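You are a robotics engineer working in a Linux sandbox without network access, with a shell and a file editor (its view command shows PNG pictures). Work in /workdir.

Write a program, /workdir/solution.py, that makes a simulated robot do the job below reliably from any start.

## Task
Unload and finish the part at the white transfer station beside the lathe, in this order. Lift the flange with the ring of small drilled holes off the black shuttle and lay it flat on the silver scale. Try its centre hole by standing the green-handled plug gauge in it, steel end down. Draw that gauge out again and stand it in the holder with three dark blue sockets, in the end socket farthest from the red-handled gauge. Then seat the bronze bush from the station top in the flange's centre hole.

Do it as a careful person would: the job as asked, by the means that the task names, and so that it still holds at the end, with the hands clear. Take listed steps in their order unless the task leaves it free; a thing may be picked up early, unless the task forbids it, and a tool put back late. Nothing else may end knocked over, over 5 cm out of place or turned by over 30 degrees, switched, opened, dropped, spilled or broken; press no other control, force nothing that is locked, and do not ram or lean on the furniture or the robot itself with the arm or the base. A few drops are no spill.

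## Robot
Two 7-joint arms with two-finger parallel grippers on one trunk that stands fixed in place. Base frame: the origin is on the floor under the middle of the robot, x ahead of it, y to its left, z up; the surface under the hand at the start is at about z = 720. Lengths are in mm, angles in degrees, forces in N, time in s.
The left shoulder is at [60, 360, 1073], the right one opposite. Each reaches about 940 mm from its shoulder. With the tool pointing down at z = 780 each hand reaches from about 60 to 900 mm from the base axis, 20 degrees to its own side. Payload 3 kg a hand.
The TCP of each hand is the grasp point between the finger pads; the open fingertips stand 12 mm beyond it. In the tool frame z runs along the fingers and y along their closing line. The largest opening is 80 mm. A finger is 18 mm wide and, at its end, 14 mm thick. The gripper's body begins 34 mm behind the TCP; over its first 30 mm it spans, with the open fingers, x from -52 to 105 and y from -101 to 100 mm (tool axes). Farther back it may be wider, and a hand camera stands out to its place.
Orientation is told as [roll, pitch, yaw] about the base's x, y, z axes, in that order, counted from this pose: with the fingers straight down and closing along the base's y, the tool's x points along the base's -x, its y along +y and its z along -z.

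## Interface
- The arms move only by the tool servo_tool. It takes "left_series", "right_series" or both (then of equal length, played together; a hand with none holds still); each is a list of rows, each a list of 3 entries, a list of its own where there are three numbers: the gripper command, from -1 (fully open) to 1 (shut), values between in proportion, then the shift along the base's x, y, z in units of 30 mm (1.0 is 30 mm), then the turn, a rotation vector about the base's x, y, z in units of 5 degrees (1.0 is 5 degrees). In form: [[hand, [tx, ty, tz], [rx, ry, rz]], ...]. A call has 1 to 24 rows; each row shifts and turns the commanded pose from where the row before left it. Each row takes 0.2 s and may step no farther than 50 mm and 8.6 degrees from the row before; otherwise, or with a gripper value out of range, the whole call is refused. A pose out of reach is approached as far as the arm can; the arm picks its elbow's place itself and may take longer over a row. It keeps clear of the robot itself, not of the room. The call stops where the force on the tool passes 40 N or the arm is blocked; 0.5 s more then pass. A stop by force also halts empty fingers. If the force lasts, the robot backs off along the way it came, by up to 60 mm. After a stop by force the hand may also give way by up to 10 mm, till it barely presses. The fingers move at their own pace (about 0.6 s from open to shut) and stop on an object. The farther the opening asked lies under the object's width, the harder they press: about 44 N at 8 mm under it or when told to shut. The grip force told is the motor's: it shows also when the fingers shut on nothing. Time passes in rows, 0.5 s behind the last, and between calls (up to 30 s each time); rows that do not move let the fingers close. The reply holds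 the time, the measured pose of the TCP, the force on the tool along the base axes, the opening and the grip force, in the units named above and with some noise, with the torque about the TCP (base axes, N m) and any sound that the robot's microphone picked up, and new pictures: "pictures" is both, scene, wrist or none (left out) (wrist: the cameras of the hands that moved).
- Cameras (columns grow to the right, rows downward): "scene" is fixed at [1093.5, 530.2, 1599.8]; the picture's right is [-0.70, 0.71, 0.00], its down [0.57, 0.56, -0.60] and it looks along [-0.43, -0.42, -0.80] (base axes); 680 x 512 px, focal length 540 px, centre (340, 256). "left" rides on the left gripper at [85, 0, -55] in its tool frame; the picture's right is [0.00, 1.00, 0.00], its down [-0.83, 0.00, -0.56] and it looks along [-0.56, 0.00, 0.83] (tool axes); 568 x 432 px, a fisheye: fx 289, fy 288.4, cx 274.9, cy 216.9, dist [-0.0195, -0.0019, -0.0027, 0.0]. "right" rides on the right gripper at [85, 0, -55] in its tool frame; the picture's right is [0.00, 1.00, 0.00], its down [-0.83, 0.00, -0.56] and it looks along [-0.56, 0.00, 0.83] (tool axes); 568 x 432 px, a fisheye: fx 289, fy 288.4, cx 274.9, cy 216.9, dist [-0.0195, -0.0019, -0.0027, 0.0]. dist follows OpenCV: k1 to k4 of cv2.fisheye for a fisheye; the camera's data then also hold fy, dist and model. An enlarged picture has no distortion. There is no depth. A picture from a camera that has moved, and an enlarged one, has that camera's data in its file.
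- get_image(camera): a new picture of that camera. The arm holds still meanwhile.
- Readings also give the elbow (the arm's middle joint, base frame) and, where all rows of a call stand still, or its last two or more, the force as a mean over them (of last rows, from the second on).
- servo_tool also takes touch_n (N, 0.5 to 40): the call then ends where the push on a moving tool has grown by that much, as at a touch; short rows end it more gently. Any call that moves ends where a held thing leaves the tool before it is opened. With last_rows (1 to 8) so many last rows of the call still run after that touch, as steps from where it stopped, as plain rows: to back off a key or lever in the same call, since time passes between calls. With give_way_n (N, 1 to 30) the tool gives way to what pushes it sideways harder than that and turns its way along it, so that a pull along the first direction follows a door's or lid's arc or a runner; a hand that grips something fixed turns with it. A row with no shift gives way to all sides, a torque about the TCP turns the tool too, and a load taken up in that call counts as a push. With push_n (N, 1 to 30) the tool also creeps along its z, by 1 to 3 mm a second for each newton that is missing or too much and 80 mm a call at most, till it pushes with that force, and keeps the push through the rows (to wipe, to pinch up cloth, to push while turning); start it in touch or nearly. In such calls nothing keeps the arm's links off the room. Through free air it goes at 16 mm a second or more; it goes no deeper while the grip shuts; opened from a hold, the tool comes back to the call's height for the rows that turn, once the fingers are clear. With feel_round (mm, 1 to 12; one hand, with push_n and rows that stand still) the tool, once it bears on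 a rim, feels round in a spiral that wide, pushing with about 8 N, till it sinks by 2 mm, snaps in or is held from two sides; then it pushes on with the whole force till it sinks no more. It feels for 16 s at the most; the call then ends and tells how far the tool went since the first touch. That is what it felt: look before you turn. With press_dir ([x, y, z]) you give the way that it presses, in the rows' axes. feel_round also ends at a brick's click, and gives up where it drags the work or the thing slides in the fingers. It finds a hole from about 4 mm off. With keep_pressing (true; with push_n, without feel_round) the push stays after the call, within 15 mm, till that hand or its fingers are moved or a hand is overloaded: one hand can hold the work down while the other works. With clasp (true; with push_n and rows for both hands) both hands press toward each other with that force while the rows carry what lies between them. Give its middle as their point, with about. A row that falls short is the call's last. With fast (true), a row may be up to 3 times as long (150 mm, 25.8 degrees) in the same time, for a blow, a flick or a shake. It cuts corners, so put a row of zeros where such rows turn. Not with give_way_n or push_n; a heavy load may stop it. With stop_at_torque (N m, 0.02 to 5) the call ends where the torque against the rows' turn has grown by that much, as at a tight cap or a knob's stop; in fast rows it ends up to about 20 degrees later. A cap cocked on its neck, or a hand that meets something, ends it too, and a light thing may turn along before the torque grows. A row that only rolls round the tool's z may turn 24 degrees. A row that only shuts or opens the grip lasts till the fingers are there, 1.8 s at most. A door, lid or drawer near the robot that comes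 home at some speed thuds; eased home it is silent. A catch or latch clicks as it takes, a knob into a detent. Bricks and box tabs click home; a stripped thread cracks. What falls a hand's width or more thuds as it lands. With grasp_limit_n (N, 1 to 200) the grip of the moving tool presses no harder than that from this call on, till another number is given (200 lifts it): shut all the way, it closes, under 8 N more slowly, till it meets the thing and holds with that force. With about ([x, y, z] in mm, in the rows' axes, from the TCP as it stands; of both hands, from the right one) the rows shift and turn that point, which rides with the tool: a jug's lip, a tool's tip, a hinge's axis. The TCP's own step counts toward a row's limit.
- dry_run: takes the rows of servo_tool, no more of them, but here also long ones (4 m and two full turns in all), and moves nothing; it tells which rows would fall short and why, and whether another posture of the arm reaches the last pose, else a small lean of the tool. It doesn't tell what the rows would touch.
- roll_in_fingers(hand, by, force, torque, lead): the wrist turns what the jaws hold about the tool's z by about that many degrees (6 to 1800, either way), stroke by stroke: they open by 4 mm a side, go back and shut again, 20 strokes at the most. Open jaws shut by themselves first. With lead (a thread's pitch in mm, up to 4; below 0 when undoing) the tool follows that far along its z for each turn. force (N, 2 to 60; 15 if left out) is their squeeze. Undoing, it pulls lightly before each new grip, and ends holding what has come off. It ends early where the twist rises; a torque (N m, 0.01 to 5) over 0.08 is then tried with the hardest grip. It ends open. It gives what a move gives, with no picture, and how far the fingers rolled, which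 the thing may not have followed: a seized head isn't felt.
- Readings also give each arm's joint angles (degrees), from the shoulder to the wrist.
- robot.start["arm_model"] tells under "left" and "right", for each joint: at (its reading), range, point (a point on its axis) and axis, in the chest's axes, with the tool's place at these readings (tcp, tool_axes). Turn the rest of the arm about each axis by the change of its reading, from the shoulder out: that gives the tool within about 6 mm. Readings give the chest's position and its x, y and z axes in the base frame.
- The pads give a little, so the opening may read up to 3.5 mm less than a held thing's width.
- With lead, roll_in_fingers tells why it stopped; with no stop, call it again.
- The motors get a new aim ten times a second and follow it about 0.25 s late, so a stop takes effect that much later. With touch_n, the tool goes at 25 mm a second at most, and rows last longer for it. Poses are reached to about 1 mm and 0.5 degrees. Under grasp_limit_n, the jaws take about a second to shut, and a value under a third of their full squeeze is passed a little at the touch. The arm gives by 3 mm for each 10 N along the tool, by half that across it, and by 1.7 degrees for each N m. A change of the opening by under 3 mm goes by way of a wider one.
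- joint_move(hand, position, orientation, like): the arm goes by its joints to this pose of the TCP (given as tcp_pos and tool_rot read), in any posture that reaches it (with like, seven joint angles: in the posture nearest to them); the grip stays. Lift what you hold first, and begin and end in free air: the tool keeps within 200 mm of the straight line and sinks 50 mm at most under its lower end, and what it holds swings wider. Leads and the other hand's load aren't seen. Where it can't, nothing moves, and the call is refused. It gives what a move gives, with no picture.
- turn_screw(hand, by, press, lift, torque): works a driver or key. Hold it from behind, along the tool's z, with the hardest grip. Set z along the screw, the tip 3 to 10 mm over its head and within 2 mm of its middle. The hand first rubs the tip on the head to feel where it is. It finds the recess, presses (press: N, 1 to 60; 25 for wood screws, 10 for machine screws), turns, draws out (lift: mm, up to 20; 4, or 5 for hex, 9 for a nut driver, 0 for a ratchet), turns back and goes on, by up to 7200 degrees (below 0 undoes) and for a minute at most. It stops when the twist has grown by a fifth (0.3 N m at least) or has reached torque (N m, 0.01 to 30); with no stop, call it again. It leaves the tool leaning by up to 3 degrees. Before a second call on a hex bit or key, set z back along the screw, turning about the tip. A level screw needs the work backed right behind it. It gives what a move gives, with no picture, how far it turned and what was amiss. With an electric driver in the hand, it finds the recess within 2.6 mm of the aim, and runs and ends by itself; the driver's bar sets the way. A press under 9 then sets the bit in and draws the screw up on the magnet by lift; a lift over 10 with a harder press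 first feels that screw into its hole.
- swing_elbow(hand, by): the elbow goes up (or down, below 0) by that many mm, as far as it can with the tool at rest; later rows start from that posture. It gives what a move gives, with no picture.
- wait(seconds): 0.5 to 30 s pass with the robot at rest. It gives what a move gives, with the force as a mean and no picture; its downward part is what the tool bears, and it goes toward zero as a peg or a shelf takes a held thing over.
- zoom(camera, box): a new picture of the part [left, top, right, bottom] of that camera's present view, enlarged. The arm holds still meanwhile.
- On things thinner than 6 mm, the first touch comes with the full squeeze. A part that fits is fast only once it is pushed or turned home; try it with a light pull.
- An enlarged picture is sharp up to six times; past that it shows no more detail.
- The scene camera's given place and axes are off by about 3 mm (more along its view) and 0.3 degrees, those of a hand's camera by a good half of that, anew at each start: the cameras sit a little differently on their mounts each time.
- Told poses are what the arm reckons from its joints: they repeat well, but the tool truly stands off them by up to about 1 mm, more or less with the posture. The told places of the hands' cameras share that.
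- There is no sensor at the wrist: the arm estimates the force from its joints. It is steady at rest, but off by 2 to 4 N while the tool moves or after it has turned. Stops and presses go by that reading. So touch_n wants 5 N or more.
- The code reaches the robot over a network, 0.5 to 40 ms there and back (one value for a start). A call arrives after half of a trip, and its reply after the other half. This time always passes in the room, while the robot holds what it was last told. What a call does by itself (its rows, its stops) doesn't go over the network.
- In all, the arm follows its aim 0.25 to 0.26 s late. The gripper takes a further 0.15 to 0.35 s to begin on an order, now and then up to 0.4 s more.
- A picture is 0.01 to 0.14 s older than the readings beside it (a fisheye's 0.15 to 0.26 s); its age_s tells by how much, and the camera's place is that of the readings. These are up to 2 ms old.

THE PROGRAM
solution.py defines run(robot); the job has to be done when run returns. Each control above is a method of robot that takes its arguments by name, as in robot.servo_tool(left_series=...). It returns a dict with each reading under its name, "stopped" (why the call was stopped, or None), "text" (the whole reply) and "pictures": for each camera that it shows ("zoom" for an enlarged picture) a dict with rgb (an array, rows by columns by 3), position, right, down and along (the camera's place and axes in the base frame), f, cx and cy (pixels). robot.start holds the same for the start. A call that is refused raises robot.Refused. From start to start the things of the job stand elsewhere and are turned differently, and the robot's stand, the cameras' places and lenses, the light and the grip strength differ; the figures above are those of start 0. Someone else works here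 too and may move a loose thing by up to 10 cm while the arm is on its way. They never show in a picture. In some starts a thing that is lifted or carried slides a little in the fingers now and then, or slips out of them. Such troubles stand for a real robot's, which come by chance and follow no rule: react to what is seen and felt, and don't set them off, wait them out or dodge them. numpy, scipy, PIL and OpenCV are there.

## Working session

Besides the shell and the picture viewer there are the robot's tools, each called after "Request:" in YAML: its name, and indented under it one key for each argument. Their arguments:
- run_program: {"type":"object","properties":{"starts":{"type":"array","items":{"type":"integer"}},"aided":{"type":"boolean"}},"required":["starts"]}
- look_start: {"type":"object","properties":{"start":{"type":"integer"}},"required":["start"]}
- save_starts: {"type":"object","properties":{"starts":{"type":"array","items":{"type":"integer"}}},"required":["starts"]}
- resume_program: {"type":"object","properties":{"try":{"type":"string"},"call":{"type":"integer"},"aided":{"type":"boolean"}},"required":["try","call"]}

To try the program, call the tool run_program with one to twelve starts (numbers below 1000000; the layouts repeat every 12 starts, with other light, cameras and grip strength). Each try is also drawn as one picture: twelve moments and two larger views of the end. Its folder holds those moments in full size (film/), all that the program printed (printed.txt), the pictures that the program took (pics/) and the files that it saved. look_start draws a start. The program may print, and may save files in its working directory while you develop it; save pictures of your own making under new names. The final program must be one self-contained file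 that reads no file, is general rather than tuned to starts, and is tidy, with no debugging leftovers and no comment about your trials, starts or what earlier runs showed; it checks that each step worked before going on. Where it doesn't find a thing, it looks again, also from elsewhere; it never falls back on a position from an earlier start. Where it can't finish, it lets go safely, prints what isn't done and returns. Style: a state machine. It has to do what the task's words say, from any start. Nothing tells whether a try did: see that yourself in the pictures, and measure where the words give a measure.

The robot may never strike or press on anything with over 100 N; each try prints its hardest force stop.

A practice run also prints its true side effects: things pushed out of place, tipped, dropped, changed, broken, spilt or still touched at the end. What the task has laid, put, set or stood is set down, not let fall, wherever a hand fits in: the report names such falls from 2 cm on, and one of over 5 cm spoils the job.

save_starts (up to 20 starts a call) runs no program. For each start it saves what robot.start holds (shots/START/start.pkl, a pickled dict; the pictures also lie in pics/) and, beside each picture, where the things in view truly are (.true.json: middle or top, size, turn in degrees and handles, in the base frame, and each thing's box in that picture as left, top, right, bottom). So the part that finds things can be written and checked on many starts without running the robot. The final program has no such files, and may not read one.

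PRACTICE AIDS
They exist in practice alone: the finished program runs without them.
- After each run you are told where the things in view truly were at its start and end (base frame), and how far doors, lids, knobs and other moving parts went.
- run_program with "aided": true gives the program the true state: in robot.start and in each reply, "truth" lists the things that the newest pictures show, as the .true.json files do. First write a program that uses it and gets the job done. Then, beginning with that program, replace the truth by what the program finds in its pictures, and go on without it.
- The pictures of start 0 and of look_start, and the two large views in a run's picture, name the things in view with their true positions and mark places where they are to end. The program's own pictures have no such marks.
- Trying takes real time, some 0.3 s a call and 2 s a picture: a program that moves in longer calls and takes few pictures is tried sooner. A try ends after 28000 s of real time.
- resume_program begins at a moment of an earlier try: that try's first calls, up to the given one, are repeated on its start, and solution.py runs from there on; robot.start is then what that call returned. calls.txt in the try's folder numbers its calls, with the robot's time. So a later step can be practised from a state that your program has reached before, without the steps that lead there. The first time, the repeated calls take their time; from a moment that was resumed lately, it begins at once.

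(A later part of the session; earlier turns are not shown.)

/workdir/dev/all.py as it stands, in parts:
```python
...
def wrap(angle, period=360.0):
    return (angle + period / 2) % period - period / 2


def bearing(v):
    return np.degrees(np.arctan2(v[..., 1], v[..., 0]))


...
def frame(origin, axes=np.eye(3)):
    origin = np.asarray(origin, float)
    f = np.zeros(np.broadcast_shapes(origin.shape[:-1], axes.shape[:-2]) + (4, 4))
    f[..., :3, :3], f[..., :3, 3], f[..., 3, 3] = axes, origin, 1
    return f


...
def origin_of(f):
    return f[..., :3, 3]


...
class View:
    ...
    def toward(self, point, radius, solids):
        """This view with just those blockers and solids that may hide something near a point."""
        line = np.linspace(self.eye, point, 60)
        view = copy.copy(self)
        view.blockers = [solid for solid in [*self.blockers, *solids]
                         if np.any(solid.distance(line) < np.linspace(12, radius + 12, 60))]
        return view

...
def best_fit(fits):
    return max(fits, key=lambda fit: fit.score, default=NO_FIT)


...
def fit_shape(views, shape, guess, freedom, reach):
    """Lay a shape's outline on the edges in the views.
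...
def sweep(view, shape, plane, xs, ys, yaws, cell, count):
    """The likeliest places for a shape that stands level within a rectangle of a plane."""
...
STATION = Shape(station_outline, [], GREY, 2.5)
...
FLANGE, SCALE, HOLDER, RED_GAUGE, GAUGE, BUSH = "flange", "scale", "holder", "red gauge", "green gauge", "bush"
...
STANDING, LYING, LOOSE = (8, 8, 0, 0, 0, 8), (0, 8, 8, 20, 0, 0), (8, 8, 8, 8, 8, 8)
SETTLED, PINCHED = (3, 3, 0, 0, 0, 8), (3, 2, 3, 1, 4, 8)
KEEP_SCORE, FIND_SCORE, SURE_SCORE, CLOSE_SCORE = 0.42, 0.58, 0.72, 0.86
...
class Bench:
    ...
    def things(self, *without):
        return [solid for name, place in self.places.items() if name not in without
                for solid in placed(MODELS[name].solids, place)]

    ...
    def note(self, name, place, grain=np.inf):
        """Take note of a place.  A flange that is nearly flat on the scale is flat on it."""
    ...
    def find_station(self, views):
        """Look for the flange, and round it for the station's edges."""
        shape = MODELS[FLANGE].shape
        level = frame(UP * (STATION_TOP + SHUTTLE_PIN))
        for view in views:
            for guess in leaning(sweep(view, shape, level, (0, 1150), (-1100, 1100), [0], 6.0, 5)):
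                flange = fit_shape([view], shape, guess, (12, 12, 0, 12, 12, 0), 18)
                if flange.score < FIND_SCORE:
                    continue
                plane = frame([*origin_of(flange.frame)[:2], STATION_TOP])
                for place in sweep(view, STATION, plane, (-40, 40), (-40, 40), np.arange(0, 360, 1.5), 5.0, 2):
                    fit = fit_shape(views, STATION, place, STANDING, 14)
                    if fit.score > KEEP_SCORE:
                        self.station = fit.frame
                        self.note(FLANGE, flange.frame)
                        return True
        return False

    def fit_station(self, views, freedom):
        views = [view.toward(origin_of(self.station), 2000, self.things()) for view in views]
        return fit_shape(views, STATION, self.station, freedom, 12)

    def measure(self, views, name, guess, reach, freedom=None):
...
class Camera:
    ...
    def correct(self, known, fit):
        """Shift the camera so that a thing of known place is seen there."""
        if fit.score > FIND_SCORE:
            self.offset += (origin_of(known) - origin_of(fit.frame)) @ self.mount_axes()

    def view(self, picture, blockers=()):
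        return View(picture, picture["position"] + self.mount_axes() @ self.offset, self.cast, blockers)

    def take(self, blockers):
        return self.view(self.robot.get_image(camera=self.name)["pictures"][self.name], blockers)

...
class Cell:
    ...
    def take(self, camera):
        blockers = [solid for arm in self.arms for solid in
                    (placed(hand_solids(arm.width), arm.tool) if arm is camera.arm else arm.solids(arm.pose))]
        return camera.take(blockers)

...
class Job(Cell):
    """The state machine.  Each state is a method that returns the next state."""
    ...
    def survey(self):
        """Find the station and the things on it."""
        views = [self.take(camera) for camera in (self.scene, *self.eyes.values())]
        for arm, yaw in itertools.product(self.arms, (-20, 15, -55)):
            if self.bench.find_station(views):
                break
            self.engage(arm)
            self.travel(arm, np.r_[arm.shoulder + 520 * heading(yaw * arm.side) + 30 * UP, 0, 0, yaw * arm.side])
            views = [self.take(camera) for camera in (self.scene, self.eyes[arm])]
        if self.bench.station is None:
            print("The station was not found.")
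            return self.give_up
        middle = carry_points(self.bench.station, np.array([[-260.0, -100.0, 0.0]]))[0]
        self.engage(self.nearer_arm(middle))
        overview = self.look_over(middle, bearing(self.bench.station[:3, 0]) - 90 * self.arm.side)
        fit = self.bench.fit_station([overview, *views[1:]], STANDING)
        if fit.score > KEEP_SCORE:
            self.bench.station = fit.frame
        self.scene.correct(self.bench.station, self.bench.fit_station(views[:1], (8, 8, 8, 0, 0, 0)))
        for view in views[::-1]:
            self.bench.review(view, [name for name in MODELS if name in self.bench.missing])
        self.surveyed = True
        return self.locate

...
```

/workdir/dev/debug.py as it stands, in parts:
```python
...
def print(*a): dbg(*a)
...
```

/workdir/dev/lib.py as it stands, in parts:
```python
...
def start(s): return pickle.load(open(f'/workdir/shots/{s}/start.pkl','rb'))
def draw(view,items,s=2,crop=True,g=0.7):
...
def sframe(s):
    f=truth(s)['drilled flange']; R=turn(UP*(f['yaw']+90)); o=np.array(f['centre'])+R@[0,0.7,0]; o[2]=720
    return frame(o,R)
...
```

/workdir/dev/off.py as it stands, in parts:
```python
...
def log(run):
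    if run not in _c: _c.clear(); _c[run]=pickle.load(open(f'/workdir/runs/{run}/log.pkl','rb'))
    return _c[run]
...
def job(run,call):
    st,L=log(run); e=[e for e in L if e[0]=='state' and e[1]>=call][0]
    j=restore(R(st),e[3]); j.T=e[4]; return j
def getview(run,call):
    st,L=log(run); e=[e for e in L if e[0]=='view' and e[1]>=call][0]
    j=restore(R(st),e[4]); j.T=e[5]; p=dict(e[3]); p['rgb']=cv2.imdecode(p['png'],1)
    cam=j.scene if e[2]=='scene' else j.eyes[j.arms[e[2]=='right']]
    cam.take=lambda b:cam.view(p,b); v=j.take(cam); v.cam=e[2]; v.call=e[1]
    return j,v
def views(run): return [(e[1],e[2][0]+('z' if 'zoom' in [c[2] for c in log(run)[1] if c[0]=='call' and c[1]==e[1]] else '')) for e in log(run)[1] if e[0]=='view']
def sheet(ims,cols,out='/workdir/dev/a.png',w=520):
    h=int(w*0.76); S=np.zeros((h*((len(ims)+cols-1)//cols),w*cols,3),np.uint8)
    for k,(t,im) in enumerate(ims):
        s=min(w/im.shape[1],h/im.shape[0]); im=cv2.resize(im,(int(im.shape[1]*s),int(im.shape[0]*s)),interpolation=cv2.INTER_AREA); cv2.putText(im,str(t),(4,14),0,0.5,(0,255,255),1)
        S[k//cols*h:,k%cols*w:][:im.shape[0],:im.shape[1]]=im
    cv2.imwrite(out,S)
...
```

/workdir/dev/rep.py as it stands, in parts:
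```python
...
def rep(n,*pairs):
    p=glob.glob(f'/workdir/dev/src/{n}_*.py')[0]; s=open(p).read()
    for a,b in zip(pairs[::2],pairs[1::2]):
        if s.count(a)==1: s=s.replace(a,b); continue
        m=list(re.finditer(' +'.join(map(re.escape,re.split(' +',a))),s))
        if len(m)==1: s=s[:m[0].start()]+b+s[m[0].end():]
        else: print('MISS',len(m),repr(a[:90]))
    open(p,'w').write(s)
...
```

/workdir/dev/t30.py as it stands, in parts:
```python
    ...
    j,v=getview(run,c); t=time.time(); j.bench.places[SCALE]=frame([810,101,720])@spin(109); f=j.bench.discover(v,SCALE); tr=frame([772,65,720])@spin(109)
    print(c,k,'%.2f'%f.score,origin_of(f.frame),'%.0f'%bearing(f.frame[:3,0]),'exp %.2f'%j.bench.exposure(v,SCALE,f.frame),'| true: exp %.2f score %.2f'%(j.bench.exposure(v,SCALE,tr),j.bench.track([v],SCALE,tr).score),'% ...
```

```bash
cd /workdir/dev; ls ../runs | tail -12; cat off.py; cat show.sh brief.sh; cat debug.py; cat lib.py; cat rep.py
```

```text
036_start61
037_start61
038_start61
039_start61
040_start61
040_start65
040_start66
040_start67
040_start68
040_start69
040_start70
040_start71
"""offline access to logs: job(run,call) rebuilds the Job at a state; view(run,call)"""
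from lib import *
import lib, builtins
exec(open('/workdir/dev/debug.py').read().split('def state_hook')[0].replace('def print(*a): dbg(*a)',''),lib.__dict__)
from lib import *
_c={}
def log(run):
    if run not in _c: _c.clear(); _c[run]=pickle.load(open(f'/workdir/runs/{run}/log.pkl','rb'))
    return _c[run]
class R:
    Refused=KeyError
    def __init__(s,st): s.start=st
def job(run,call):
    st,L=log(run); e=[e for e in L if e[0]=='state' and e[1]>=call][0]
    j=restore(R(st),e[3]); j.T=e[4]; return j
def getview(run,call):
    st,L=log(run); e=[e for e in L if e[0]=='view' and e[1]>=call][0]
    j=restore(R(st),e[4]); j.T=e[5]; p=dict(e[3]); p['rgb']=cv2.imdecode(p['png'],1)
    cam=j.scene if e[2]=='scene' else j.eyes[j.arms[e[2]=='right']]
    cam.take=lambda b:cam.view(p,b); v=j.take(cam); v.cam=e[2]; v.call=e[1]
    return j,v
def views(run): return [(e[1],e[2][0]+('z' if 'zoom' in [c[2] for c in log(run)[1] if c[0]=='call' and c[1]==e[1]] else '')) for e in log(run)[1] if e[0]=='view']
def sheet(ims,cols,out='/workdir/dev/a.png',w=520):
    h=int(w*0.76); S=np.zeros((h*((len(ims)+cols-1)//cols),w*cols,3),np.uint8)
    for k,(t,im) in enumerate(ims):
        s=min(w/im.shape[1],h/im.shape[0]); im=cv2.resize(im,(int(im.shape[1]*s),int(im.shape[0]*s)),interpolation=cv2.INTER_AREA); cv2.putText(im,str(t),(4,14),0,0.5,(0,255,255),1)
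        S[k//cols*h:,k%cols*w:][:im.shape[0],:im.shape[1]]=im
    cv2.imwrite(out,S)
if __name__=='__main__':
    ims=[]
    for a in sys.argv[1:]:
        if '_' in a: run=a; continue
        j,v=getview(run,int(a)); ims.append((f'{run} {v.call}',draw(v,[],1,False)))
    if ims: sheet(ims,min(3,len(ims)) if len(ims)!=4 else 2)
    else: print(' '.join('%d%s'%x for x in views(run)))
#!/bin/bash
# show.sh run from to
f=$(ls /workdir/runs/$1/dbg.txt /workdir/runs/$1/printed.txt 2>/dev/null | head -1)
sed -e 's/np.float64(\([0-9.]*\))/\1/g; s/stopped in row \([0-9]*\) ([a-z]* hand): /STOP /; s/the force on the tool changed by as much as was asked.*/touch/; s/; the commanded pos[e ]*//; s/Setback while going to [^:]*:/SETBACK/; s/  */ /g; s/green gauge/G/g; s/\[ /[/g; s/true tilt/tt/; s/the [a-z]* tool went since the first touch/went/' $f | grep -v "^ route" | awk -v a=${2:-0} -v b=${3:-9999} '{ if (match($0,/#[0-9]+/)) {n=substr($0,RSTART+1,RLENGTH-1)+0; if(n>0)c=n}; if (c>=a && c<=b) print }' | cut -c1-${W:-190}
#!/bin/bash
bash show.sh "$@" | grep -v "^ way\|^== .*\(approach\|release\|align\|lower\|recover\|carry\|enter\|verify\|check_scale\)" | sed 's/ \[[01]\.[0-9]*\(, [01]\.[0-9]*\)*, \([01]\.[0-9]*\)\]$/ \2/; s/ cpu=[0-9]*//; s/STOP the held thing left.*one/OUT/; s/touch_n=//' | cut -c1-${W:-140}


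# ================= development wrapper
import pickle, time, functools, traceback, builtins, base64, zlib, re
np.set_printoptions(precision=1,suppress=True,linewidth=200,legacy='1.25')
NAMES={FLANGE:'drilled flange',SCALE:'parts scale',HOLDER:'gauge holder',RED_GAUGE:'red plug gauge',GAUGE:'green plug gauge',BUSH:'bronze bush'}
HALF={FLANGE:16,SCALE:9,HOLDER:16.5,RED_GAUGE:57.5,GAUGE:57.5,BUSH:14}
DBG=[]; RESUME=None; EXPERIMENT=None
def dbg(*a): DBG.append(' '.join(str(x) for x in a))
def print(*a): dbg(*a)
def say(*a): dbg(*a); builtins.print(*a)
class Spy:
    def __init__(s,r,start=None):
        s.r=r; s.start=start or r.start; s.Refused=r.Refused; s.T={}; s.n=0; s.clock=0; s.fresh=set(); s.eat(r.start)
    def eat(s,rep):
        if rep.get('truth'): s.fresh=set()
        for t in rep.get('truth') or []:
            o=s.T.get(t['name']); s.fresh.add(t['name']); t['held']=t['name']==NAMES.get(JOB and JOB.held)
            if o and 'centre' in t and np.abs(np.subtract(t['centre'],o['centre'])).max()>2.5 and not t['held'] and 'tare' not in t['name']:
                dbg('      TRUTH','put' if o.get('held') else 'moved',t['name'],o['centre'],'->',t['centre'],'tilt',t.get('tilt'))
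            s.T[t['name']]=t
    def __getattr__(s,k):
        f=getattr(s.r,k)
        def g(**kw):
            rep=f(**kw); s.n+=1; s.eat(rep); s.clock=rep.get('clock',s.clock); s.last=rep
            LOG.append(('call',s.n,k,kw,{a:b for a,b in rep.items() if a not in('pictures','truth')}))
            for p in (rep.get('pictures') or {}).values(): p['call']=s.n
            if k=='servo_tool':
                h='left' if 'left_series' in kw else 'right'; o=' '.join('%s=%s'%(a,b) for a,b in kw.items() if 'series' not in a and a!='press_dir' and b!=200)
                snd=[l for l in rep['text'].split('\n') if 'sound' in l or 'heard' in l or 'first touch' in l or 'leant' in l]
                if rep['stopped'] or o or snd: dbg('      #%d'%s.n,h,o,np.array(rep[h+'_tcp_pos']+rep[h+'_tool_rot']),'F',np.array(rep[h+'_contact_force']),'w',rep[h+'_width'],(rep['stopped'] or '')[:130],snd or '')
            return rep
        return g
JOB=None; LOG=[]
def versus(name,place):
    t=JOB.robot.T.get(NAMES[name]); c=carry_points(place,UP[None]*HALF[name])[0]
    return '%s %s tilt %.1f'%(name,c,slant(axis_of(place)))+(' err %s true tilt %s%s'%(c-t['centre'],t['tilt'],'' if NAMES[name] in JOB.robot.fresh else ' (old)') if t else '')
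def wrapm(cls,name,after=None,before=None):
    f=getattr(cls,name,None)
    if not f: return
    @functools.wraps(f)
    def g(self,*a,**k):
        b=before(self,*a,**k) if before else None
        t=time.process_time(); r=f(self,*a,**k)
        if after: after(self,r,b,time.process_time()-t,*a,**k)
        return r
    setattr(cls,name,g)
def freeze(x,j):
    if isinstance(x,Arm): return ('@arm',j.arms.index(x))
    if isinstance(x,tuple) and hasattr(x,'_fields'): return ('@nt',type(x).__name__,{k:freeze(v,j) for k,v in x._asdict().items()})
    if isinstance(x,Counter): return ('@counter',[(freeze(k,j),v) for k,v in x.items()])
    if isinstance(x,list): return [freeze(v,j) for v in x]
    if isinstance(x,dict): return {k:freeze(v,j) for k,v in x.items()}
    return None if isinstance(x,View) or callable(x) else copy.deepcopy(x)
def thaw(x,j):
    if isinstance(x,tuple) and x and isinstance(x[0],str):
        if x[0]=='@arm': return j.arms[x[1]]
        if x[0]=='@nt':
            if x[1]=='Step': return next(s for s in STEPS if (s.thing,s.support)==(x[2]['thing'],x[2]['support']))
            c=globals()[x[1]]; return c(*[thaw(x[2].get(k),j) for k in c._fields])
        if x[0]=='@counter': return Counter({thaw(k,j):v for k,v in x[1]})
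    if isinstance(x,list): return [thaw(v,j) for v in x]
    if isinstance(x,dict): return {k:thaw(v,j) for k,v in x.items()}
    return x
def parts(j): return [j,j.bench,*j.arms,j.scene,*j.eyes.values()]
def snapshot(j):
    return [{k:freeze(v,j) for k,v in o.__dict__.items() if k not in('robot','arms','eyes','scene','bench','first','balls','column')} for o in parts(j)]
def restore(robot,snap):
    c=Camera.__init__
    def init(s,robot,name,arm=None): s.robot=robot
    Camera.__init__=init; j=Job(robot); Camera.__init__=c
    for o,d in zip(parts(j),snap): o.__dict__.update({k:thaw(v,j) for k,v in d.items()})
    return j
def state_hook(nm):
    def b(self):
        dbg('== #%d t=%.0f cpu=%.0f %s [%s -> %s] %s at %s'%(self.robot.n,self.robot.clock,time.process_time(),nm,self.step.thing,self.step.support,self.arm.name,self.arm.pose),'w',self.arm.width)
        LOG.append(('state',self.robot.n,nm,snapshot(self),dict(self.robot.T)))
    return b
for nm in 'survey locate approach grip lift carry align lower enter swing_up check_scale release press_home verify recover finish give_up shift_grip'.split(): wrapm(Job,nm,before=state_hook(nm))
def _rev(self,r,b,t,view,names):
    ch=[n for n in self.places if n not in b[0] or self.places[n] is not b[0][n]]
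    for n in ch:
        t_=JOB.robot.T.get(NAMES[n]); e=np.linalg.norm(carry_points(self.places[n],UP[None]*HALF[n])[0]-t_['centre']) if t_ else 0
        if n not in b[0] or n in b[1] or np.linalg.norm(origin_of(self.places[n])-origin_of(b[0][n]))>5 or e>5: dbg('    review #%s: %s g%.1f'%(view.call,versus(n,self.places[n]),self.grains[n]))
    if self.missing-b[1]: dbg('    review #%s: now missing'%view.call,self.missing-b[1])
    if t>6: dbg('    review took %.1f'%t)
wrapm(Bench,'review',_rev,lambda self,*a:(dict(self.places),set(self.missing)))
TR=[]
wrapm(Bench,'track',lambda self,r,b,t,*a,**k:TR.append(round(float(r.score),2)))
wrapm(Job,'check_scale',lambda *a:dbg('    scale ok',TR),lambda *a:TR.clear())
wrapm(Cell,'inspect',lambda self,r,b,t,n,*a:dbg('    inspect #%d'%self.robot.n,versus(n,r),TR[:6]),lambda *a:TR.clear())
wrapm(Cell,'measure_hold',lambda self,r,b,t,*a:dbg('    hold #%d'%self.robot.n,pose_of(self.hold),versus(self.held,self.held_place()),TR[:6]),lambda *a:TR.clear())
wrapm(Options,'best_way',lambda self,r,b,t,p:dbg('    way',*((r.arm.name,'hold',pose_of(r.hold)[[1,2,4]],'pick',np.rint(r.pick).astype(int).tolist(),'put',np.rint(r.put).astype(int).tolist(),r.support,r.side) if r.cost<1e9 else ()),'cost %.0f of %d (%.1fs)'%(r.cost,len(p),t)))
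wrapm(Planner,'route',lambda self,r,b,t,*a:dbg('    route',self.build.name,r and ' '.join(str(np.rint(c).astype(int).tolist()) for c in r[1:]),'room %.0f'%min(self.room(self.line(a,b)).min() for a,b in zip(r,r[1:])) if r else '','(%.1fs)'%t))
def _view(self,r,b,t,picture,blockers=()):
    r.call=picture.get('call',0)
    if JOB: LOG.append(('view',r.call,self.name,{**{k:v for k,v in picture.items() if k!='rgb'},'png':cv2.imencode('.png',picture['rgb'])[1]},snapshot(JOB),{k:JOB.robot.T[k] for k in JOB.robot.fresh}))
wrapm(Camera,'view',_view)
def run(robot):
    global JOB
    try:
        if RESUME:
            st,n,nm,snap,T=pickle.loads(zlib.decompress(base64.b64decode(RESUME)))
            spy=Spy(robot,st); spy.n=n; spy.T=T; JOB=restore(spy,snap); JOB.survey=getattr(JOB,nm)
        else: JOB=Job(Spy(robot))
        if EXPERIMENT: EXPERIMENT(JOB)
        else: JOB.run()
    except Exception: say(traceback.format_exc())
    finally:
        open('dbg.txt','w').write('\n'.join(DBG)+'\n')
        pickle.dump(({k:v for k,v in JOB.robot.start.items() if k!='pictures'},LOG),open('log.pkl','wb'))
        builtins.print('cpu %.0f'%time.process_time(),dict(Counter(re.sub('^[^:]*: ','',l)[:60] for l in DBG if l.startswith('Setback'))),[l[:40] for l in DBG if l.startswith(('Not done','The '))],'LEANT'*any('leant' in l for l in DBG))
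import glob, pickle, json, sys, time
sys.path.insert(0,'/workdir/dev')
exec(compile(''.join(open(f).read() for f in sorted(glob.glob('/workdir/dev/src/*.py'))),'/workdir/dev/all.py','exec'))
open('/workdir/dev/all.py','w').write(''.join(open(f).read() for f in sorted(glob.glob('/workdir/dev/src/*.py'))))
from tab import truth
from mont import mont
from geo import loadpic
np.set_printoptions(precision=2,suppress=True,linewidth=200)
def start(s): return pickle.load(open(f'/workdir/shots/{s}/start.pkl','rb'))
def draw(view,items,s=2,crop=True,g=0.7):
    im=cv2.resize(view.rgb[:,:,::-1].clip(0,255).astype(np.uint8),None,fx=s,fy=s,interpolation=cv2.INTER_CUBIC); im=(255*(im/255.)**g).astype(np.uint8); allp=[]
    for shape,place in items:
        m=match_edges(view,shape,place,0.8)
        if m is None: continue
        px=view.pixels(carry_points(place,m.points)); allp.append(px)
        for p,mi,w in zip(px,m.misses,m.weights):
            cv2.circle(im,tuple(int(x) for x in ((p+0.5)*s-0.5)*8),8,(0,255,0) if abs(mi)<max(1.1,shape.slack/view.grain(origin_of(place))) and w>0.3 else (0,0,255),-1,cv2.LINE_AA,3)
    if crop and allp:
        a=np.vstack(allp); lo=np.maximum(a.min(0)-15,0)*s; hi=(a.max(0)+15)*s; im=im[int(lo[1]):int(hi[1]),int(lo[0]):int(hi[0])]
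    return np.ascontiguousarray(im)

def calib(c,T):
    v=View(c,c['position'])
    f=max((fit_shape([v],OPEN_FINGERS,T@frame([k*0.83,y,-k*0.56]),[3,3,3,0,0,0],4) for k in(-3,0,3) for y in(-1.5,1.5)),key=lambda f:f.score)
    return (origin_of(T)-origin_of(f.frame))@T[:3,:3],f
def tool(rd,h): return frame_of(list(rd[h+'_tcp_pos'])+list(rd[h+'_tool_rot']))
def tframe(t):
    R=turn(UP*t['yaw'])
    if t['tilt']>10 and 'flange' in t['name']: R=R@turn([0,-15.2,0])
    return frame(t['centre'],R)@frame([0,0,-t['size'][2]/2])
def runviews(run,s):
    d=start(s); off={h:calib(d['pictures'][h],tool(d,h))[0] for h in('left','right')}
    out=[]
    for _,cam,c,rd,tr in pickle.load(open(f'/workdir/runs/{run}/log.pkl','rb')):
        h=[h for h in off if np.linalg.norm(c['position']-np.array(rd[h+'_tcp_pos']))<130]
        T=tool(rd,h[0]) if h else None
        v=View(c,c['position']+(T[:3,:3]@off[h[0]] if h else 0),colour_cast(d['pictures'][h[0] if h else 'scene']))
        if h:
            w=rd[h[0]+'_width']/2
            v.blockers=placed([box((-32,32),(-110,110),(-100,-34))]+[b for s_ in(-1,1) for b in (box((-10,10),sorted((s_*(w+0.5),s_*(w+16))),(-8,12)),box((-11,11),sorted((s_*(w+7),s_*(w+30))),(-35,-6)))],T)
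        v.T=T; v.cam=cam; v.truth={t['name']:t for t in tr or []}
        out.append(v)
    return out
def sframe(s):
    f=truth(s)['drilled flange']; R=turn(UP*(f['yaw']+90)); o=np.array(f['centre'])+R@[0,0.7,0]; o[2]=720
    return frame(o,R)
def startviews(s,cams=('scene','left','right')):
    d=start(s); out=[]
    for h in cams:
        c=d['pictures'][h]
        if h=='scene': v=View(c,c['position'],colour_cast(c))
        else:
            T=tool(d,h); w=40
            v=View(c,c['position']+T[:3,:3]@calib(c,T)[0],colour_cast(c),placed([box((-32,32),(-110,110),(-100,-34))]+[b for s_ in(-1,1) for b in (box((-10,10),sorted((s_*(w+0.5),s_*(w+16))),(-8,12)),box((-11,11),sorted((s_*(w+7),s_*(w+30))),(-35,-6)))],T))
        v.cam=h; out.append(v)
    return out
NAMES={FLANGE:'drilled flange',SCALE:'parts scale',HOLDER:'gauge holder',RED_GAUGE:'red plug gauge',GAUGE:'green plug gauge',BUSH:'bronze bush'}
def truth2(s):
    T={}
    for k in (s%12,s%12+12):
        if k<20: T.update(truth(k))
    return T
import glob,re
def rep(n,*pairs):
    p=glob.glob(f'/workdir/dev/src/{n}_*.py')[0]; s=open(p).read()
    for a,b in zip(pairs[::2],pairs[1::2]):
        if s.count(a)==1: s=s.replace(a,b); continue
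        m=list(re.finditer(' +'.join(map(re.escape,re.split(' +',a))),s))
        if len(m)==1: s=s[:m[0].start()]+b+s[m[0].end():]
        else: print('MISS',len(m),repr(a[:90]))
    open(p,'w').write(s)
def between(n,a,b,new):
    """replace from marker a up to (not including) marker b"""
    p=glob.glob(f'/workdir/dev/src/{n}_*.py')[0]; s=open(p).read(); i=s.index(a); k=s.index(b,i+1) if b else len(s)
    open(p,'w').write(s[:i]+new+s[k:])
```

```bash
cd /workdir/dev; W=170 bash show.sh 040_start66 | grep -n "holder\|SETBACK\|STOP\|give_up\|force" | cut -c1-200 | head -70
```

```text
5: review #6: holder [457.2 -19.7 736.5] tilt 0.0 err [-40.8 40.3 0.5] tt 0 g1.2
25: #31 left touch_n=10 [822.6 176.9 758.3 -0.3 -0.2 76. ] F [0.5 0.1 -4.4] w 75.2 STOP touch
33: review #38: holder [456.9 -19. 736.5] tilt 0.0 err [-41.1 41. 0.5] tt 0 g1.2
41: review #49: holder [456.2 -18.6 736.5] tilt 0.0 err [-41.8 41.4 0.5] tt 0 g0.9
54: #75 left touch_n=10 [871.6 160.4 830.3 -0.2 20.4 160. ] F [0.6 0.4 -0.8] w 15.4 STOP touch
60:== #81 t=141 cpu=21 locate [G -> holder] left at [872.1 160.1 876.4 -0.3 20.3 -200. ] w 43.6
65:SETBACK no hand can take the G there.
66:== #84 t=153 cpu=25 recover [G -> holder] left at [813.4 201.1 974.7 -0.1 -0.1 -35.2] w 43.6
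67:== #85 t=156 cpu=25 locate [G -> holder] left at [813.4 201.2 974.7 -0.1 -0.1 -35.2] w 43.6
69: review #90: holder [539.2 -100.4 736.5] tilt 0.0 err [41.2 -40.4 0.5] tt 0 g1.3
70: way left hold [0. 92. 20.] pick [872, 158, 830, 0, 20, -190] put [497, -60, 820, 0, 20, -164] holder 0 cost 18 of 5 (0.1s)
71: way left hold [0. 92. 20.] pick [874, 160, 830, 0, 20, -195] put [497, -60, 820, 0, 20, -164] holder 0 cost 15 of 5 (0.1s)
72:== #95 t=184 cpu=28 approach [G -> holder] left at [801.6 158.2 974.5 -0. -0.1 -0.1] w 43.6
74:== #100 t=194 cpu=29 grip [G -> holder] left at [874.6 159.3 875.1 0. 19.8 -195.1] w 43.6
76:== #105 t=203 cpu=29 lift [G -> holder] left at [870.5 161. 829.9 -0.2 20.2 -195.1] w 15.4
78:== #109 t=207 cpu=30 carry [G -> holder] left at [870.7 160.9 884. -0.2 20.2 -195.1] w 15.4
79: way left hold [-0.3 91.7 20.8] pick [870, 161, 885, 0, 20, -195] put [497, -60, 820, 0, 21, -164] holder 0 cost 10 of 1 (0.0s)
81: way left hold [0.2 92.5 20.6] pick [624, 15, 885, 0, 21, -164] put [497, -60, 821, 0, 21, -164] holder 0 cost 9 of 1 (0.0s)
82:== #116 t=224 cpu=33 align [G -> holder] left at [497.4 -60.5 874.9 0.1 20.8 -164.1] w 15.4
84: review #117: now missing {'holder'}
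85:SETBACK the holder is not where it was seen.
86:== #120 t=224 cpu=35 recover [G -> holder] left at [497.4 -60.5 874.9 0.1 20.8 -164.1] w 15.4
87:== #121 t=227 cpu=35 carry [G -> holder] left at [496.5 -60.5 880.3 0.1 20.8 -164.1] w 15.4
89: review #127: holder [457.2 -21.6 736.5] tilt 0.0 err [-40.8 38.4 0.5] tt 0 g1.9
91:SETBACK no hand can take the G there.
92:== #127 t=233 cpu=40 recover [G -> holder] left at [539. -100.4 974.5 -0.1 -0.1 -164.3] w 15.4
93:== #127 t=233 cpu=40 carry [G -> holder] left at [539. -100.4 974.5 -0.1 -0.1 -164.3] w 15.4
94: review #128: holder [456.6 -21.5 736.5] tilt 0.0 err [-41.4 38.5 0.5] tt 0 g1.9
96:SETBACK no hand can take the G there.
97:== #128 t=233 cpu=41 recover [G -> holder] left at [539. -100.4 974.5 -0.1 -0.1 -164.3] w 15.4
98:== #128 t=233 cpu=41 carry [G -> holder] left at [539. -100.4 974.5 -0.1 -0.1 -164.3] w 15.4
99: review #129: holder [456.9 -21.6 736.5] tilt 0.0 err [-41.1 38.4 0.5] tt 0 g1.9
101:SETBACK no hand can take the G there.
102:== #129 t=233 cpu=44 recover [G -> holder] left at [539. -100.4 974.5 -0.1 -0.1 -164.3] w 15.4
103:== #129 t=233 cpu=44 carry [G -> holder] left at [539. -100.4 974.5 -0.1 -0.1 -164.3] w 15.4
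107: review #142: holder [534.2 -101.4 736.5] tilt 0.0 err [36.2 -41.4 0.5] tt 0 g1.3
108: way left hold [0.3 93.4 19.8] pick [382, 69, 975, 0, 0, -164] put [494, -60, 821, 0, 20, -165] holder 0 cost 11 of 1 (0.0s)
109: review #146: holder [457.3 -21.8 736.5] tilt 0.0 err [-40.7 38.2 0.5] tt 0 g1.9
111: review #147: holder [453. -19. 736.5] tilt 0.0 err [-45. 41. 0.5] tt 0 g1.1
113:SETBACK no hand can take the G there.
114:== #149 t=265 cpu=57 recover [G -> holder] left at [396.1 51.5 961.4 0. 2.7 -164.4] w 15.4
115:== #149 t=265 cpu=57 carry [G -> holder] left at [396.1 51.5 961.4 0. 2.7 -164.4] w 15.4
117: review #155: holder [457.3 -21.7 736.5] tilt 0.0 err [-40.7 38.3 0.5] tt 0 g1.9
119:SETBACK no hand can take the G there.
120:== #155 t=270 cpu=62 recover [G -> holder] left at [452.8 -19.5 974.9 0.2 0.3 -164.4] w 15.4
121:== #155 t=270 cpu=62 carry [G -> holder] left at [452.8 -19.5 974.9 0.2 0.3 -164.4] w 15.4
123: review #161: holder [456.8 -21.7 736.5] tilt 0.0 err [-41.2 38.3 0.5] tt 0 g1.9
125:SETBACK no hand can take the G there.
126:== #161 t=278 cpu=66 recover [G -> holder] left at [457. -21.5 974.5 0.2 0.3 -164.4] w 15.4
127:== #161 t=278 cpu=66 carry [G -> holder] left at [457. -21.5 974.5 0.2 0.3 -164.4] w 15.4
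131: review #174: holder [533.8 -100.9 736.5] tilt 0.0 err [35.8 -40.9 0.5] tt 0 g1.3
132: way left hold [0.4 92.7 20.5] pick [382, 69, 975, 0, 0, -164] put [493, -60, 821, 0, 20, -166] holder 0 cost 11 of 1 (0.0s)
133: review #178: holder [456.4 -21.4 736.5] tilt 0.0 err [-41.6 38.6 0.5] tt 0 g1.9
135: review #179: holder [453.1 -18.9 736.5] tilt 0.0 err [-44.9 41.1 0.5] tt 0 g1.1
137:SETBACK no hand can take the G there.
138:== #181 t=304 cpu=80 recover [G -> holder] left at [396.2 50.7 961. -0.1 2.8 -164.3] w 15.4
139:== #181 t=304 cpu=80 carry [G -> holder] left at [396.2 50.7 961. -0.1 2.8 -164.3] w 15.4
140: review #182: holder [457.5 -21.6 736.5] tilt 0.0 err [-40.5 38.4 0.5] tt 0 g1.9
142:SETBACK no hand can take the G there.
143:== #182 t=304 cpu=81 recover [G -> holder] left at [396.2 50.7 961. -0.1 2.8 -164.3] w 15.4
144:== #182 t=304 cpu=81 carry [G -> holder] left at [396.2 50.7 961. -0.1 2.8 -164.3] w 15.4
145: review #183: holder [457.5 -21.7 736.5] tilt 0.0 err [-40.5 38.3 0.5] tt 0 g1.9
147:SETBACK no hand can take the G there.
148:== #183 t=304 cpu=82 recover [G -> holder] left at [396.2 50.7 961. -0.1 2.8 -164.3] w 15.4
149:== #183 t=304 cpu=82 carry [G -> holder] left at [396.2 50.7 961. -0.1 2.8 -164.3] w 15.4
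150: review #184: holder [457.3 -21.7 736.5] tilt 0.0 err [-40.7 38.3 0.5] tt 0 g1.9
152:SETBACK no hand can take the G there.
153:== #184 t=304 cpu=84 recover [G -> holder] left at [396.2 50.7 961. -0.1 2.8 -164.3] w 15.4
154:== #184 t=304 cpu=84 carry [G -> holder] left at [396.2 50.7 961. -0.1 2.8 -164.3] w 15.4
155: review #185: holder [457.1 -21.6 736.5] tilt 0.0 err [-40.9 38.4 0.5] tt 0 g1.9
```

```bash
cd /workdir/dev; W=170 bash show.sh 040_start68 0 30 | cut -c1-200 | head -40; python3 off.py 040_start68 | cut -c1-300
```

```text
== #0 t=0 cpu=1 survey [flange -> scale] left at [608.6 337. 1056.7 0.1 -0.1 -0.1] w 80.1
 review #6: scale [759.4 -112.9 729. ] tilt 0.0 err [3.4 -2.9 0. ] tt 0 g1.5
 review #6: red gauge [358.9 -15.9 785.5] tilt 0.0 err [-1.1 -3.9 0.5] tt 0 g1.4
 review #6: G [357.6 172. 777.5] tilt 0.0 err [0.6 -4. 0.5] tt 0 g1.4
 review #6: holder [361.8 44.6 736.5] tilt 0.0 err [1.8 -3.4 0.5] tt 0 g1.4
 review #6: bush [396.2 -191.1 736.2] tilt 83.0 err [6.2 3.9 2.2] tt 0 g1.7
== #6 t=10 cpu=4 locate [flange -> scale] left at [593.6 49.3 975. -0.2 0.1 -89.7] w 80.1
 way left hold [-51.7 21. 0. ] pick [801, 145, 802, 1, -15, -90] put [722, -77, 759, 0, 0, -133] scale 0 cost 30 of 2 (0.3s)
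 review #8: flange [840.5 148.3 799.4] tilt 14.5 err [0.5 -0.7 1.4] tt 15 g1.0
 way left hold [-51.7 21. 0. ] pick [789, 150, 804, 0, -14, -90] put [722, -77, 759, 0, 0, -133] scale 0 cost 30 of 2 (0.3s)
== #8 t=17 cpu=5 approach [flange -> scale] left at [817.5 208. 974.7 -0.1 -0.1 -60.1] w 80.1
 inspect #13 flange [839.8 147.4 799.1] tilt 14.5 err [-0.2 -1.6 1.1] tt 15 [0.92]
== #13 t=23 cpu=5 grip [flange -> scale] left at [788.5 149.5 849.4 0.2 -14.3 -89.8] w 80.1
 #17 left touch_n=10.0 [787.8 153.3 818.8 0.3 -14.8 -90.2] F [-1.1 -0.2 0. ] w 80.1 STOP touch
 #18 left touch_n=13.0 [788.2 148.1 804.4 0.1 -14.5 -90.1] F [0. -0.1 -0.7] w 80.1 
== #20 t=32 cpu=5 lift [flange -> scale] left at [788. 148.3 804.2 0. -14.5 -90.1] w 75.0
 hold #23 [-1.6 -52. 22.1 -0.3 0.3 -0. ] flange [839.9 144.7 853.5] tilt 14.6 err [-0.1 -1.3 0.5] tt 15 [0.6, 0.93]
== #23 t=37 cpu=6 carry [flange -> scale] left at [787.8 147.8 858.6 0.1 -14.3 -90.1] w 75.0
 way left hold [-52. 22.1 0.3] pick [788, 149, 859, 0, -15, -90] put [724, -68, 760, 0, 0, -143] scale 0 cost 35 of 1 (0.1s)
 review #28: scale [771. -108.1 729. ] tilt 0.0 err [15. 1.9 0. ] tt 0 g1.7
 review #28: red gauge [377.3 -10. 785.5] tilt 0.0 err [17.3 2. 0.5] tt 0 g2.3
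 hold #30 [-2. -52.4 22.1 -0.3 0.3 -0. ] flange [811. 44. 836.4] tilt 9.2 err [0. -2. 0.4] tt 9 [0.95, 0.95]
 way left hold [-52.4 22.1 0.3] pick [763, 65, 842, 0, -9, -111] put [724, -66, 760, 0, 0, -134] scale 0 cost 44 of 1 (0.2s)
1s 2l 3r 6l 8l 13l 19l 22l 28s 29l 32l 36l 37s 43s 48s 49l 52l 56l 57s 63s 68s 69l 72l 75l 76s 82s 85s 86l 89l 94l 95s 101s 103s 104l 107l 111l 112s 119l 127r 132r 133rz 141r 143rz 146s 147r 149rz 151r 153rz 156r 158rz 169r 170rz 172r 173rz 179r 181rz 183s 184r 186rz 191r 193rz 194rz 197r 199rz 200r
```

```bash
cd /workdir/dev; cat > t60.py <<'E'
from off import *
import os
for run in sorted(os.listdir('/workdir/runs')):
    if run<'028' or not os.path.exists(f'/workdir/runs/{run}/log.pkl'): continue
    try:
        st,L=log(run)
        es=[e for e in L if e[0]=='state']
        if es[0][2]!='survey': continue
        j=job(run,1); 
        j0,v=getview(run,1)
        s=int(run.split('start')[1])
        S=sframe(s%12)
        f=j.bench.fit_station([v],(8,8,8,0,0,0))
        print(run,'off',j.scene.offset,'score %.2f'%f.score,'station err',origin_of(j.bench.station)-origin_of(S),'%.2f'%wrap(bearing(j.bench.station[:3,0])-bearing(S[:3,0])))
    except Exception as e: print(run,repr(e)[:80])
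E
python3 t60.py
```

```text
028_start55 IndexError('list index out of range')
029_start55 IndexError('list index out of range')
030_start55 IndexError('list index out of range')
031_start51 off [-3.  -5.9  0.9] score 0.87 station err [-1.   1.4  0. ] 0.39
031_start53 off [ -2.3  -6.  -10. ] score 0.87 station err [-0.8 -1.4  0. ] -0.23
031_start55 off [-0.9  3.9  2.3] score 0.74 station err [29.7 31.   0. ] 0.16
031_start59 off [-3.5 -0.3  6. ] score 0.93 station err [-1.5 -0.7  0. ] -0.02
031_start60 off [-3.3 -2.2 -8.8] score 0.94 station err [-1.6 -2.1  0. ] 0.06
031_start61 off [-3.1 -4.1 -4.8] score 0.86 station err [ 0.4 -2.5  0. ] -0.32
032_start59 IndexError('list index out of range')
033_start59 EOFError('Ran out of input')
033_start61 EOFError('Ran out of input')
033_start62 EOFError('Ran out of input')
033_start63 EOFError('Ran out of input')
033_start64 EOFError('Ran out of input')
033_start65 EOFError('Ran out of input')
034_start59 off [-3.4 -1.1  5.6] score 0.93 station err [-1.  -0.3  0. ] 0.17
034_start61 off [-3.5 -4.1 -4.8] score 0.86 station err [ 0.2 -2.6  0. ] -0.36
040_start61 off [-3.9 -4.  -4.9] score 0.86 station err [ 0.1 -2.8  0. ] -0.42
040_start65 off [ 2.5 -0.3 -5.7] score 0.78 station err [0.3 0.1 0. ] -0.07
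040_start66 off [ 1.9 -4.3 -4.9] score 0.68 station err [-48.8 -52.2   0. ] -0.17
040_start67 off [-3.7 -3.   1.2] score 0.90 station err [-0.3  0.5  0. ] 0.08
040_start68 off [4.5 1.6 6.9] score 0.82 station err [13.6 -0.1  0. ] 0.10
040_start69 off [-3.3  1.  -3.4] score 0.90 station err [-0.8 -0.5  0. ] -0.02
040_start70 off [ 3.4  3.7 -2.4] score 0.82 station err [2.1 1.2 0. ] 0.14
040_start71 off [-0.3  1.9 -5.1] score 0.77 station err [-0.4  1.9  0. ] 0.46
```

```bash
cd /workdir/dev; cat > t61.py <<'E'
from off import *
ims=[]
for run in ('040_start66','040_start68','031_start55'):
    j=job(run,1); s=int(run.split('start')[1]); S=sframe(s%12)
    print(run,origin_of(j.bench.station),origin_of(S),j.T['drilled flange']['centre'],views(run)[:5])
    for c in (1,6):
        j0,v=getview(run,c)
        print(c, origin_of(j0.bench.station) if j0.bench.station is not None else None, fit_shape([v],STATION,j.bench.station,STANDING,1).score, fit_shape([v],STATION,S,STANDING,8).score)
        ims.append((f'{run} {c}',draw(v,[(STATION,j.bench.station)],2,False)))
sheet(ims,2,w=700)
E
python3 t61.py
```

```text
040_start66 [721.7 294.3 720. ] [770.5 346.5 720. ] [771.0, 346.0, 798.0] [(1, 's'), (2, 'l'), (3, 'r'), (6, 'l'), (8, 'l')]
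1 None 0.6233604841708238 0.8399280005098969
6 [725.2 296.9 720. ] 0.5819833636666506 0.8132027635607167
040_start68 [853.6 149.6 720. ] [840.  149.7 720. ] [840.0, 149.0, 798.0] [(1, 's'), (2, 'l'), (3, 'r'), (6, 'l'), (8, 'l')]
1 None 0.7081271411583515 0.6487125049537948
6 [853.9 149.5 720. ] 0.5104232589987752 0.7520650080253094
031_start55 [800.3 377.5 720. ] [770.5 346.5 720. ] [771.0, 346.0, 798.0] [(1, 's'), (2, 'l'), (3, 'r'), (6, 'l'), (8, 'l')]
1 None 0.6566886011412136 0.7388785579252997
6 [800.6 377.6 720. ] 0.37076786165812525 0.7464678274941544
```

View /workdir/dev/a.png

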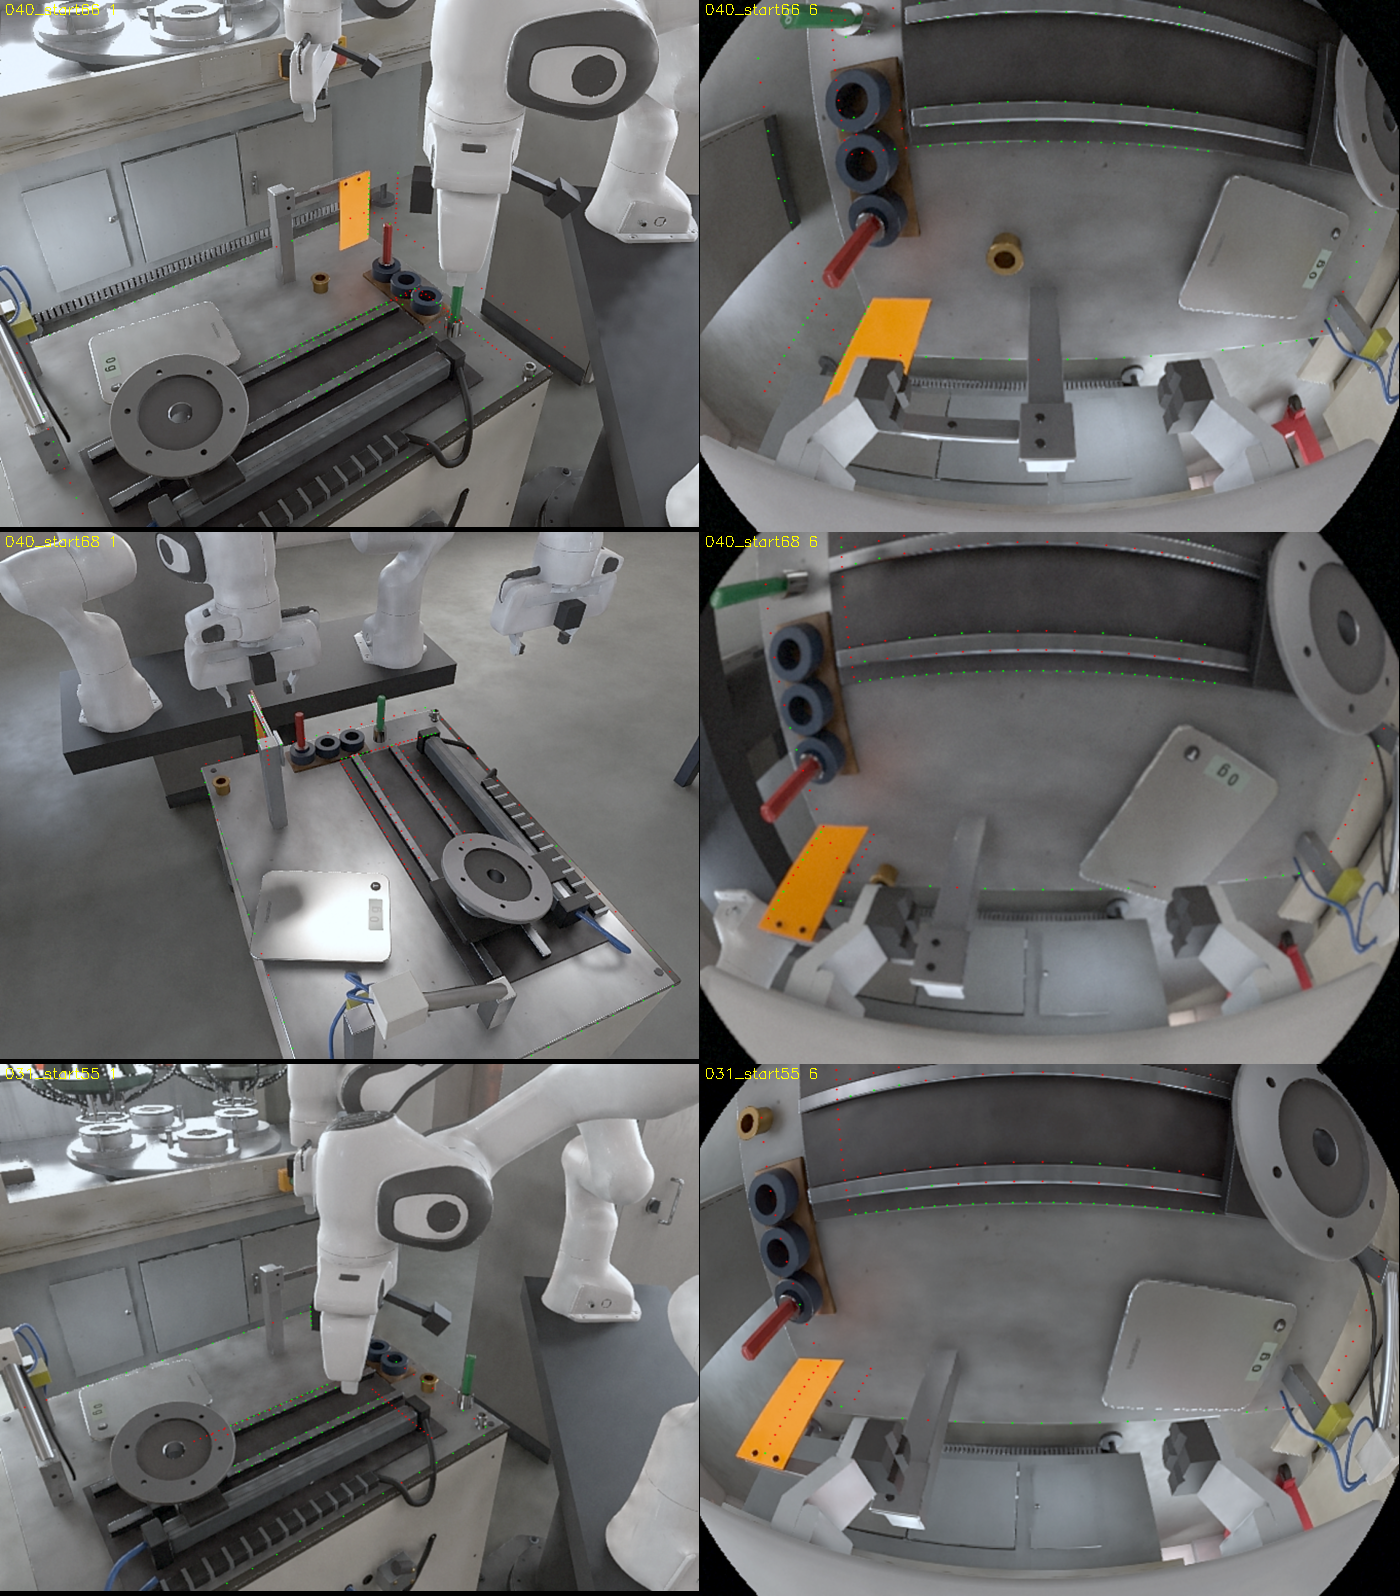

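```bash
cd /workdir/dev; cat > p1.py <<'E'
from rep import *
rep(40,'''                for place in sweep(view, STATION, plane, (-40, 40), (-40, 40), np.arange(0, 360, 1.5), 5.0, 2):
                    fit = fit_shape(views, STATION, place, STANDING, 14)
                    if fit.score > KEEP_SCORE:
                        self.station = fit.frame
                        self.note(FLANGE, flange.frame)
                        return True
        return False

    def fit_station(self, views, freedom):
        views = [view.toward(origin_of(self.station), 2000, self.things()) for view in views]
        return fit_shape(views, STATION, self.station, freedom, 12)
''','''                places = sweep(view, STATION, plane, (-25, 25), (-25, 25), np.arange(0, 360, 1.5), 5.0, 2)
                fit = best_fit(self.fit_station(views, place, STANDING) for place in places)
                if fit.score > KEEP_SCORE:
                    self.station = fit.frame
                    self.note(FLANGE, flange.frame)
                    return True
        return False

    def fit_station(self, views, guess, freedom):
        """Most of the station's edges run along its rails, so it is tried at several shifts that way."""
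        views = [view.toward(origin_of(guess), 2000, self.things()) for view in views]
        return best_fit(fit_shape(views, STATION, guess @ frame([shift, 0, 0]), freedom, 12)
                        for shift in range(-36, 37, 12))
''')
rep(80,'''        fit = self.bench.fit_station([overview, *views[1:]], STANDING)''','''        fit = self.bench.fit_station([overview, *views[1:]], self.bench.station, STANDING)''',
'''        self.scene.correct(self.bench.station, self.bench.fit_station(views[:1], (8, 8, 8, 0, 0, 0)))''',
'''        self.scene.correct(self.bench.station, self.bench.fit_station(views[:1], self.bench.station, SHIFTED))''')
rep(40,'''SETTLED, PINCHED = (3, 3, 0, 0, 0, 8), (3, 2, 3, 1, 4, 8)''','''SETTLED, PINCHED, SHIFTED = (3, 3, 0, 0, 0, 8), (3, 2, 3, 1, 4, 8), (8, 8, 8, 0, 0, 0)''')
E
python3 p1.py
cat > t62.py <<'E'
from off import *
import os
class FR:
    Refused=KeyError
    def __init__(s,st): s.start=st
    def get_image(s,camera): return s.start
for s in sorted(int(x) for x in os.listdir('/workdir/shots')):
    if s%2!=int(sys.argv[1]): continue
    t=time.time(); j=Job(FR(start(s))); vs=[j.take(c) for c in (j.scene,*j.eyes.values())]
    ok=j.bench.find_station(vs); S=sframe(s%12)
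    if not ok: print(s,'none'); continue
    e=origin_of(np.linalg.inv(S)@j.bench.station)
    print(s,e[:2].round(0),'%.1f'%wrap(bearing(j.bench.station[:3,0])-bearing(S[:3,0])),'%.0fs'%(time.time()-t),end=' | ')
E
python3 t62.py 0 > o0.txt & python3 t62.py 1 > o1.txt; wait; cat o0.txt o1.txt
```

```text
0 [-1.  0.] 0.0 2s | 2 [ 1. -3.] 0.1 2s | 4 [1. 1.] 0.4 11s | 6 [ 3. -1.] -0.1 2s | 8 [1. 0.] -0.0 1s | 10 [-0. -1.] 0.1 1s | 12 [-1.  1.] 0.0 1s | 14 [-1.  1.] -0.1 1s | 16 [-0.  1.] 0.2 1s | 18 [0. 1.] -0.1 1s | 1 [1. 1.] 0.1 2s | 3 [-5.  8.] 0.1 2s | 5 [ 0. -3.] -0.3 1s | 7 [-2.  1.] 0.5 1s | 9 [1. 0.] 0.3 1s | 11 [-1.  0.] 0.1 1s | 13 [-1. -1.] -0.3 1s | 15 [-2. -1.] 0.1 1s | 17 [-0.  0.] 0.1 2s | 19 [-4. -0.] -0.0 1s | 
```

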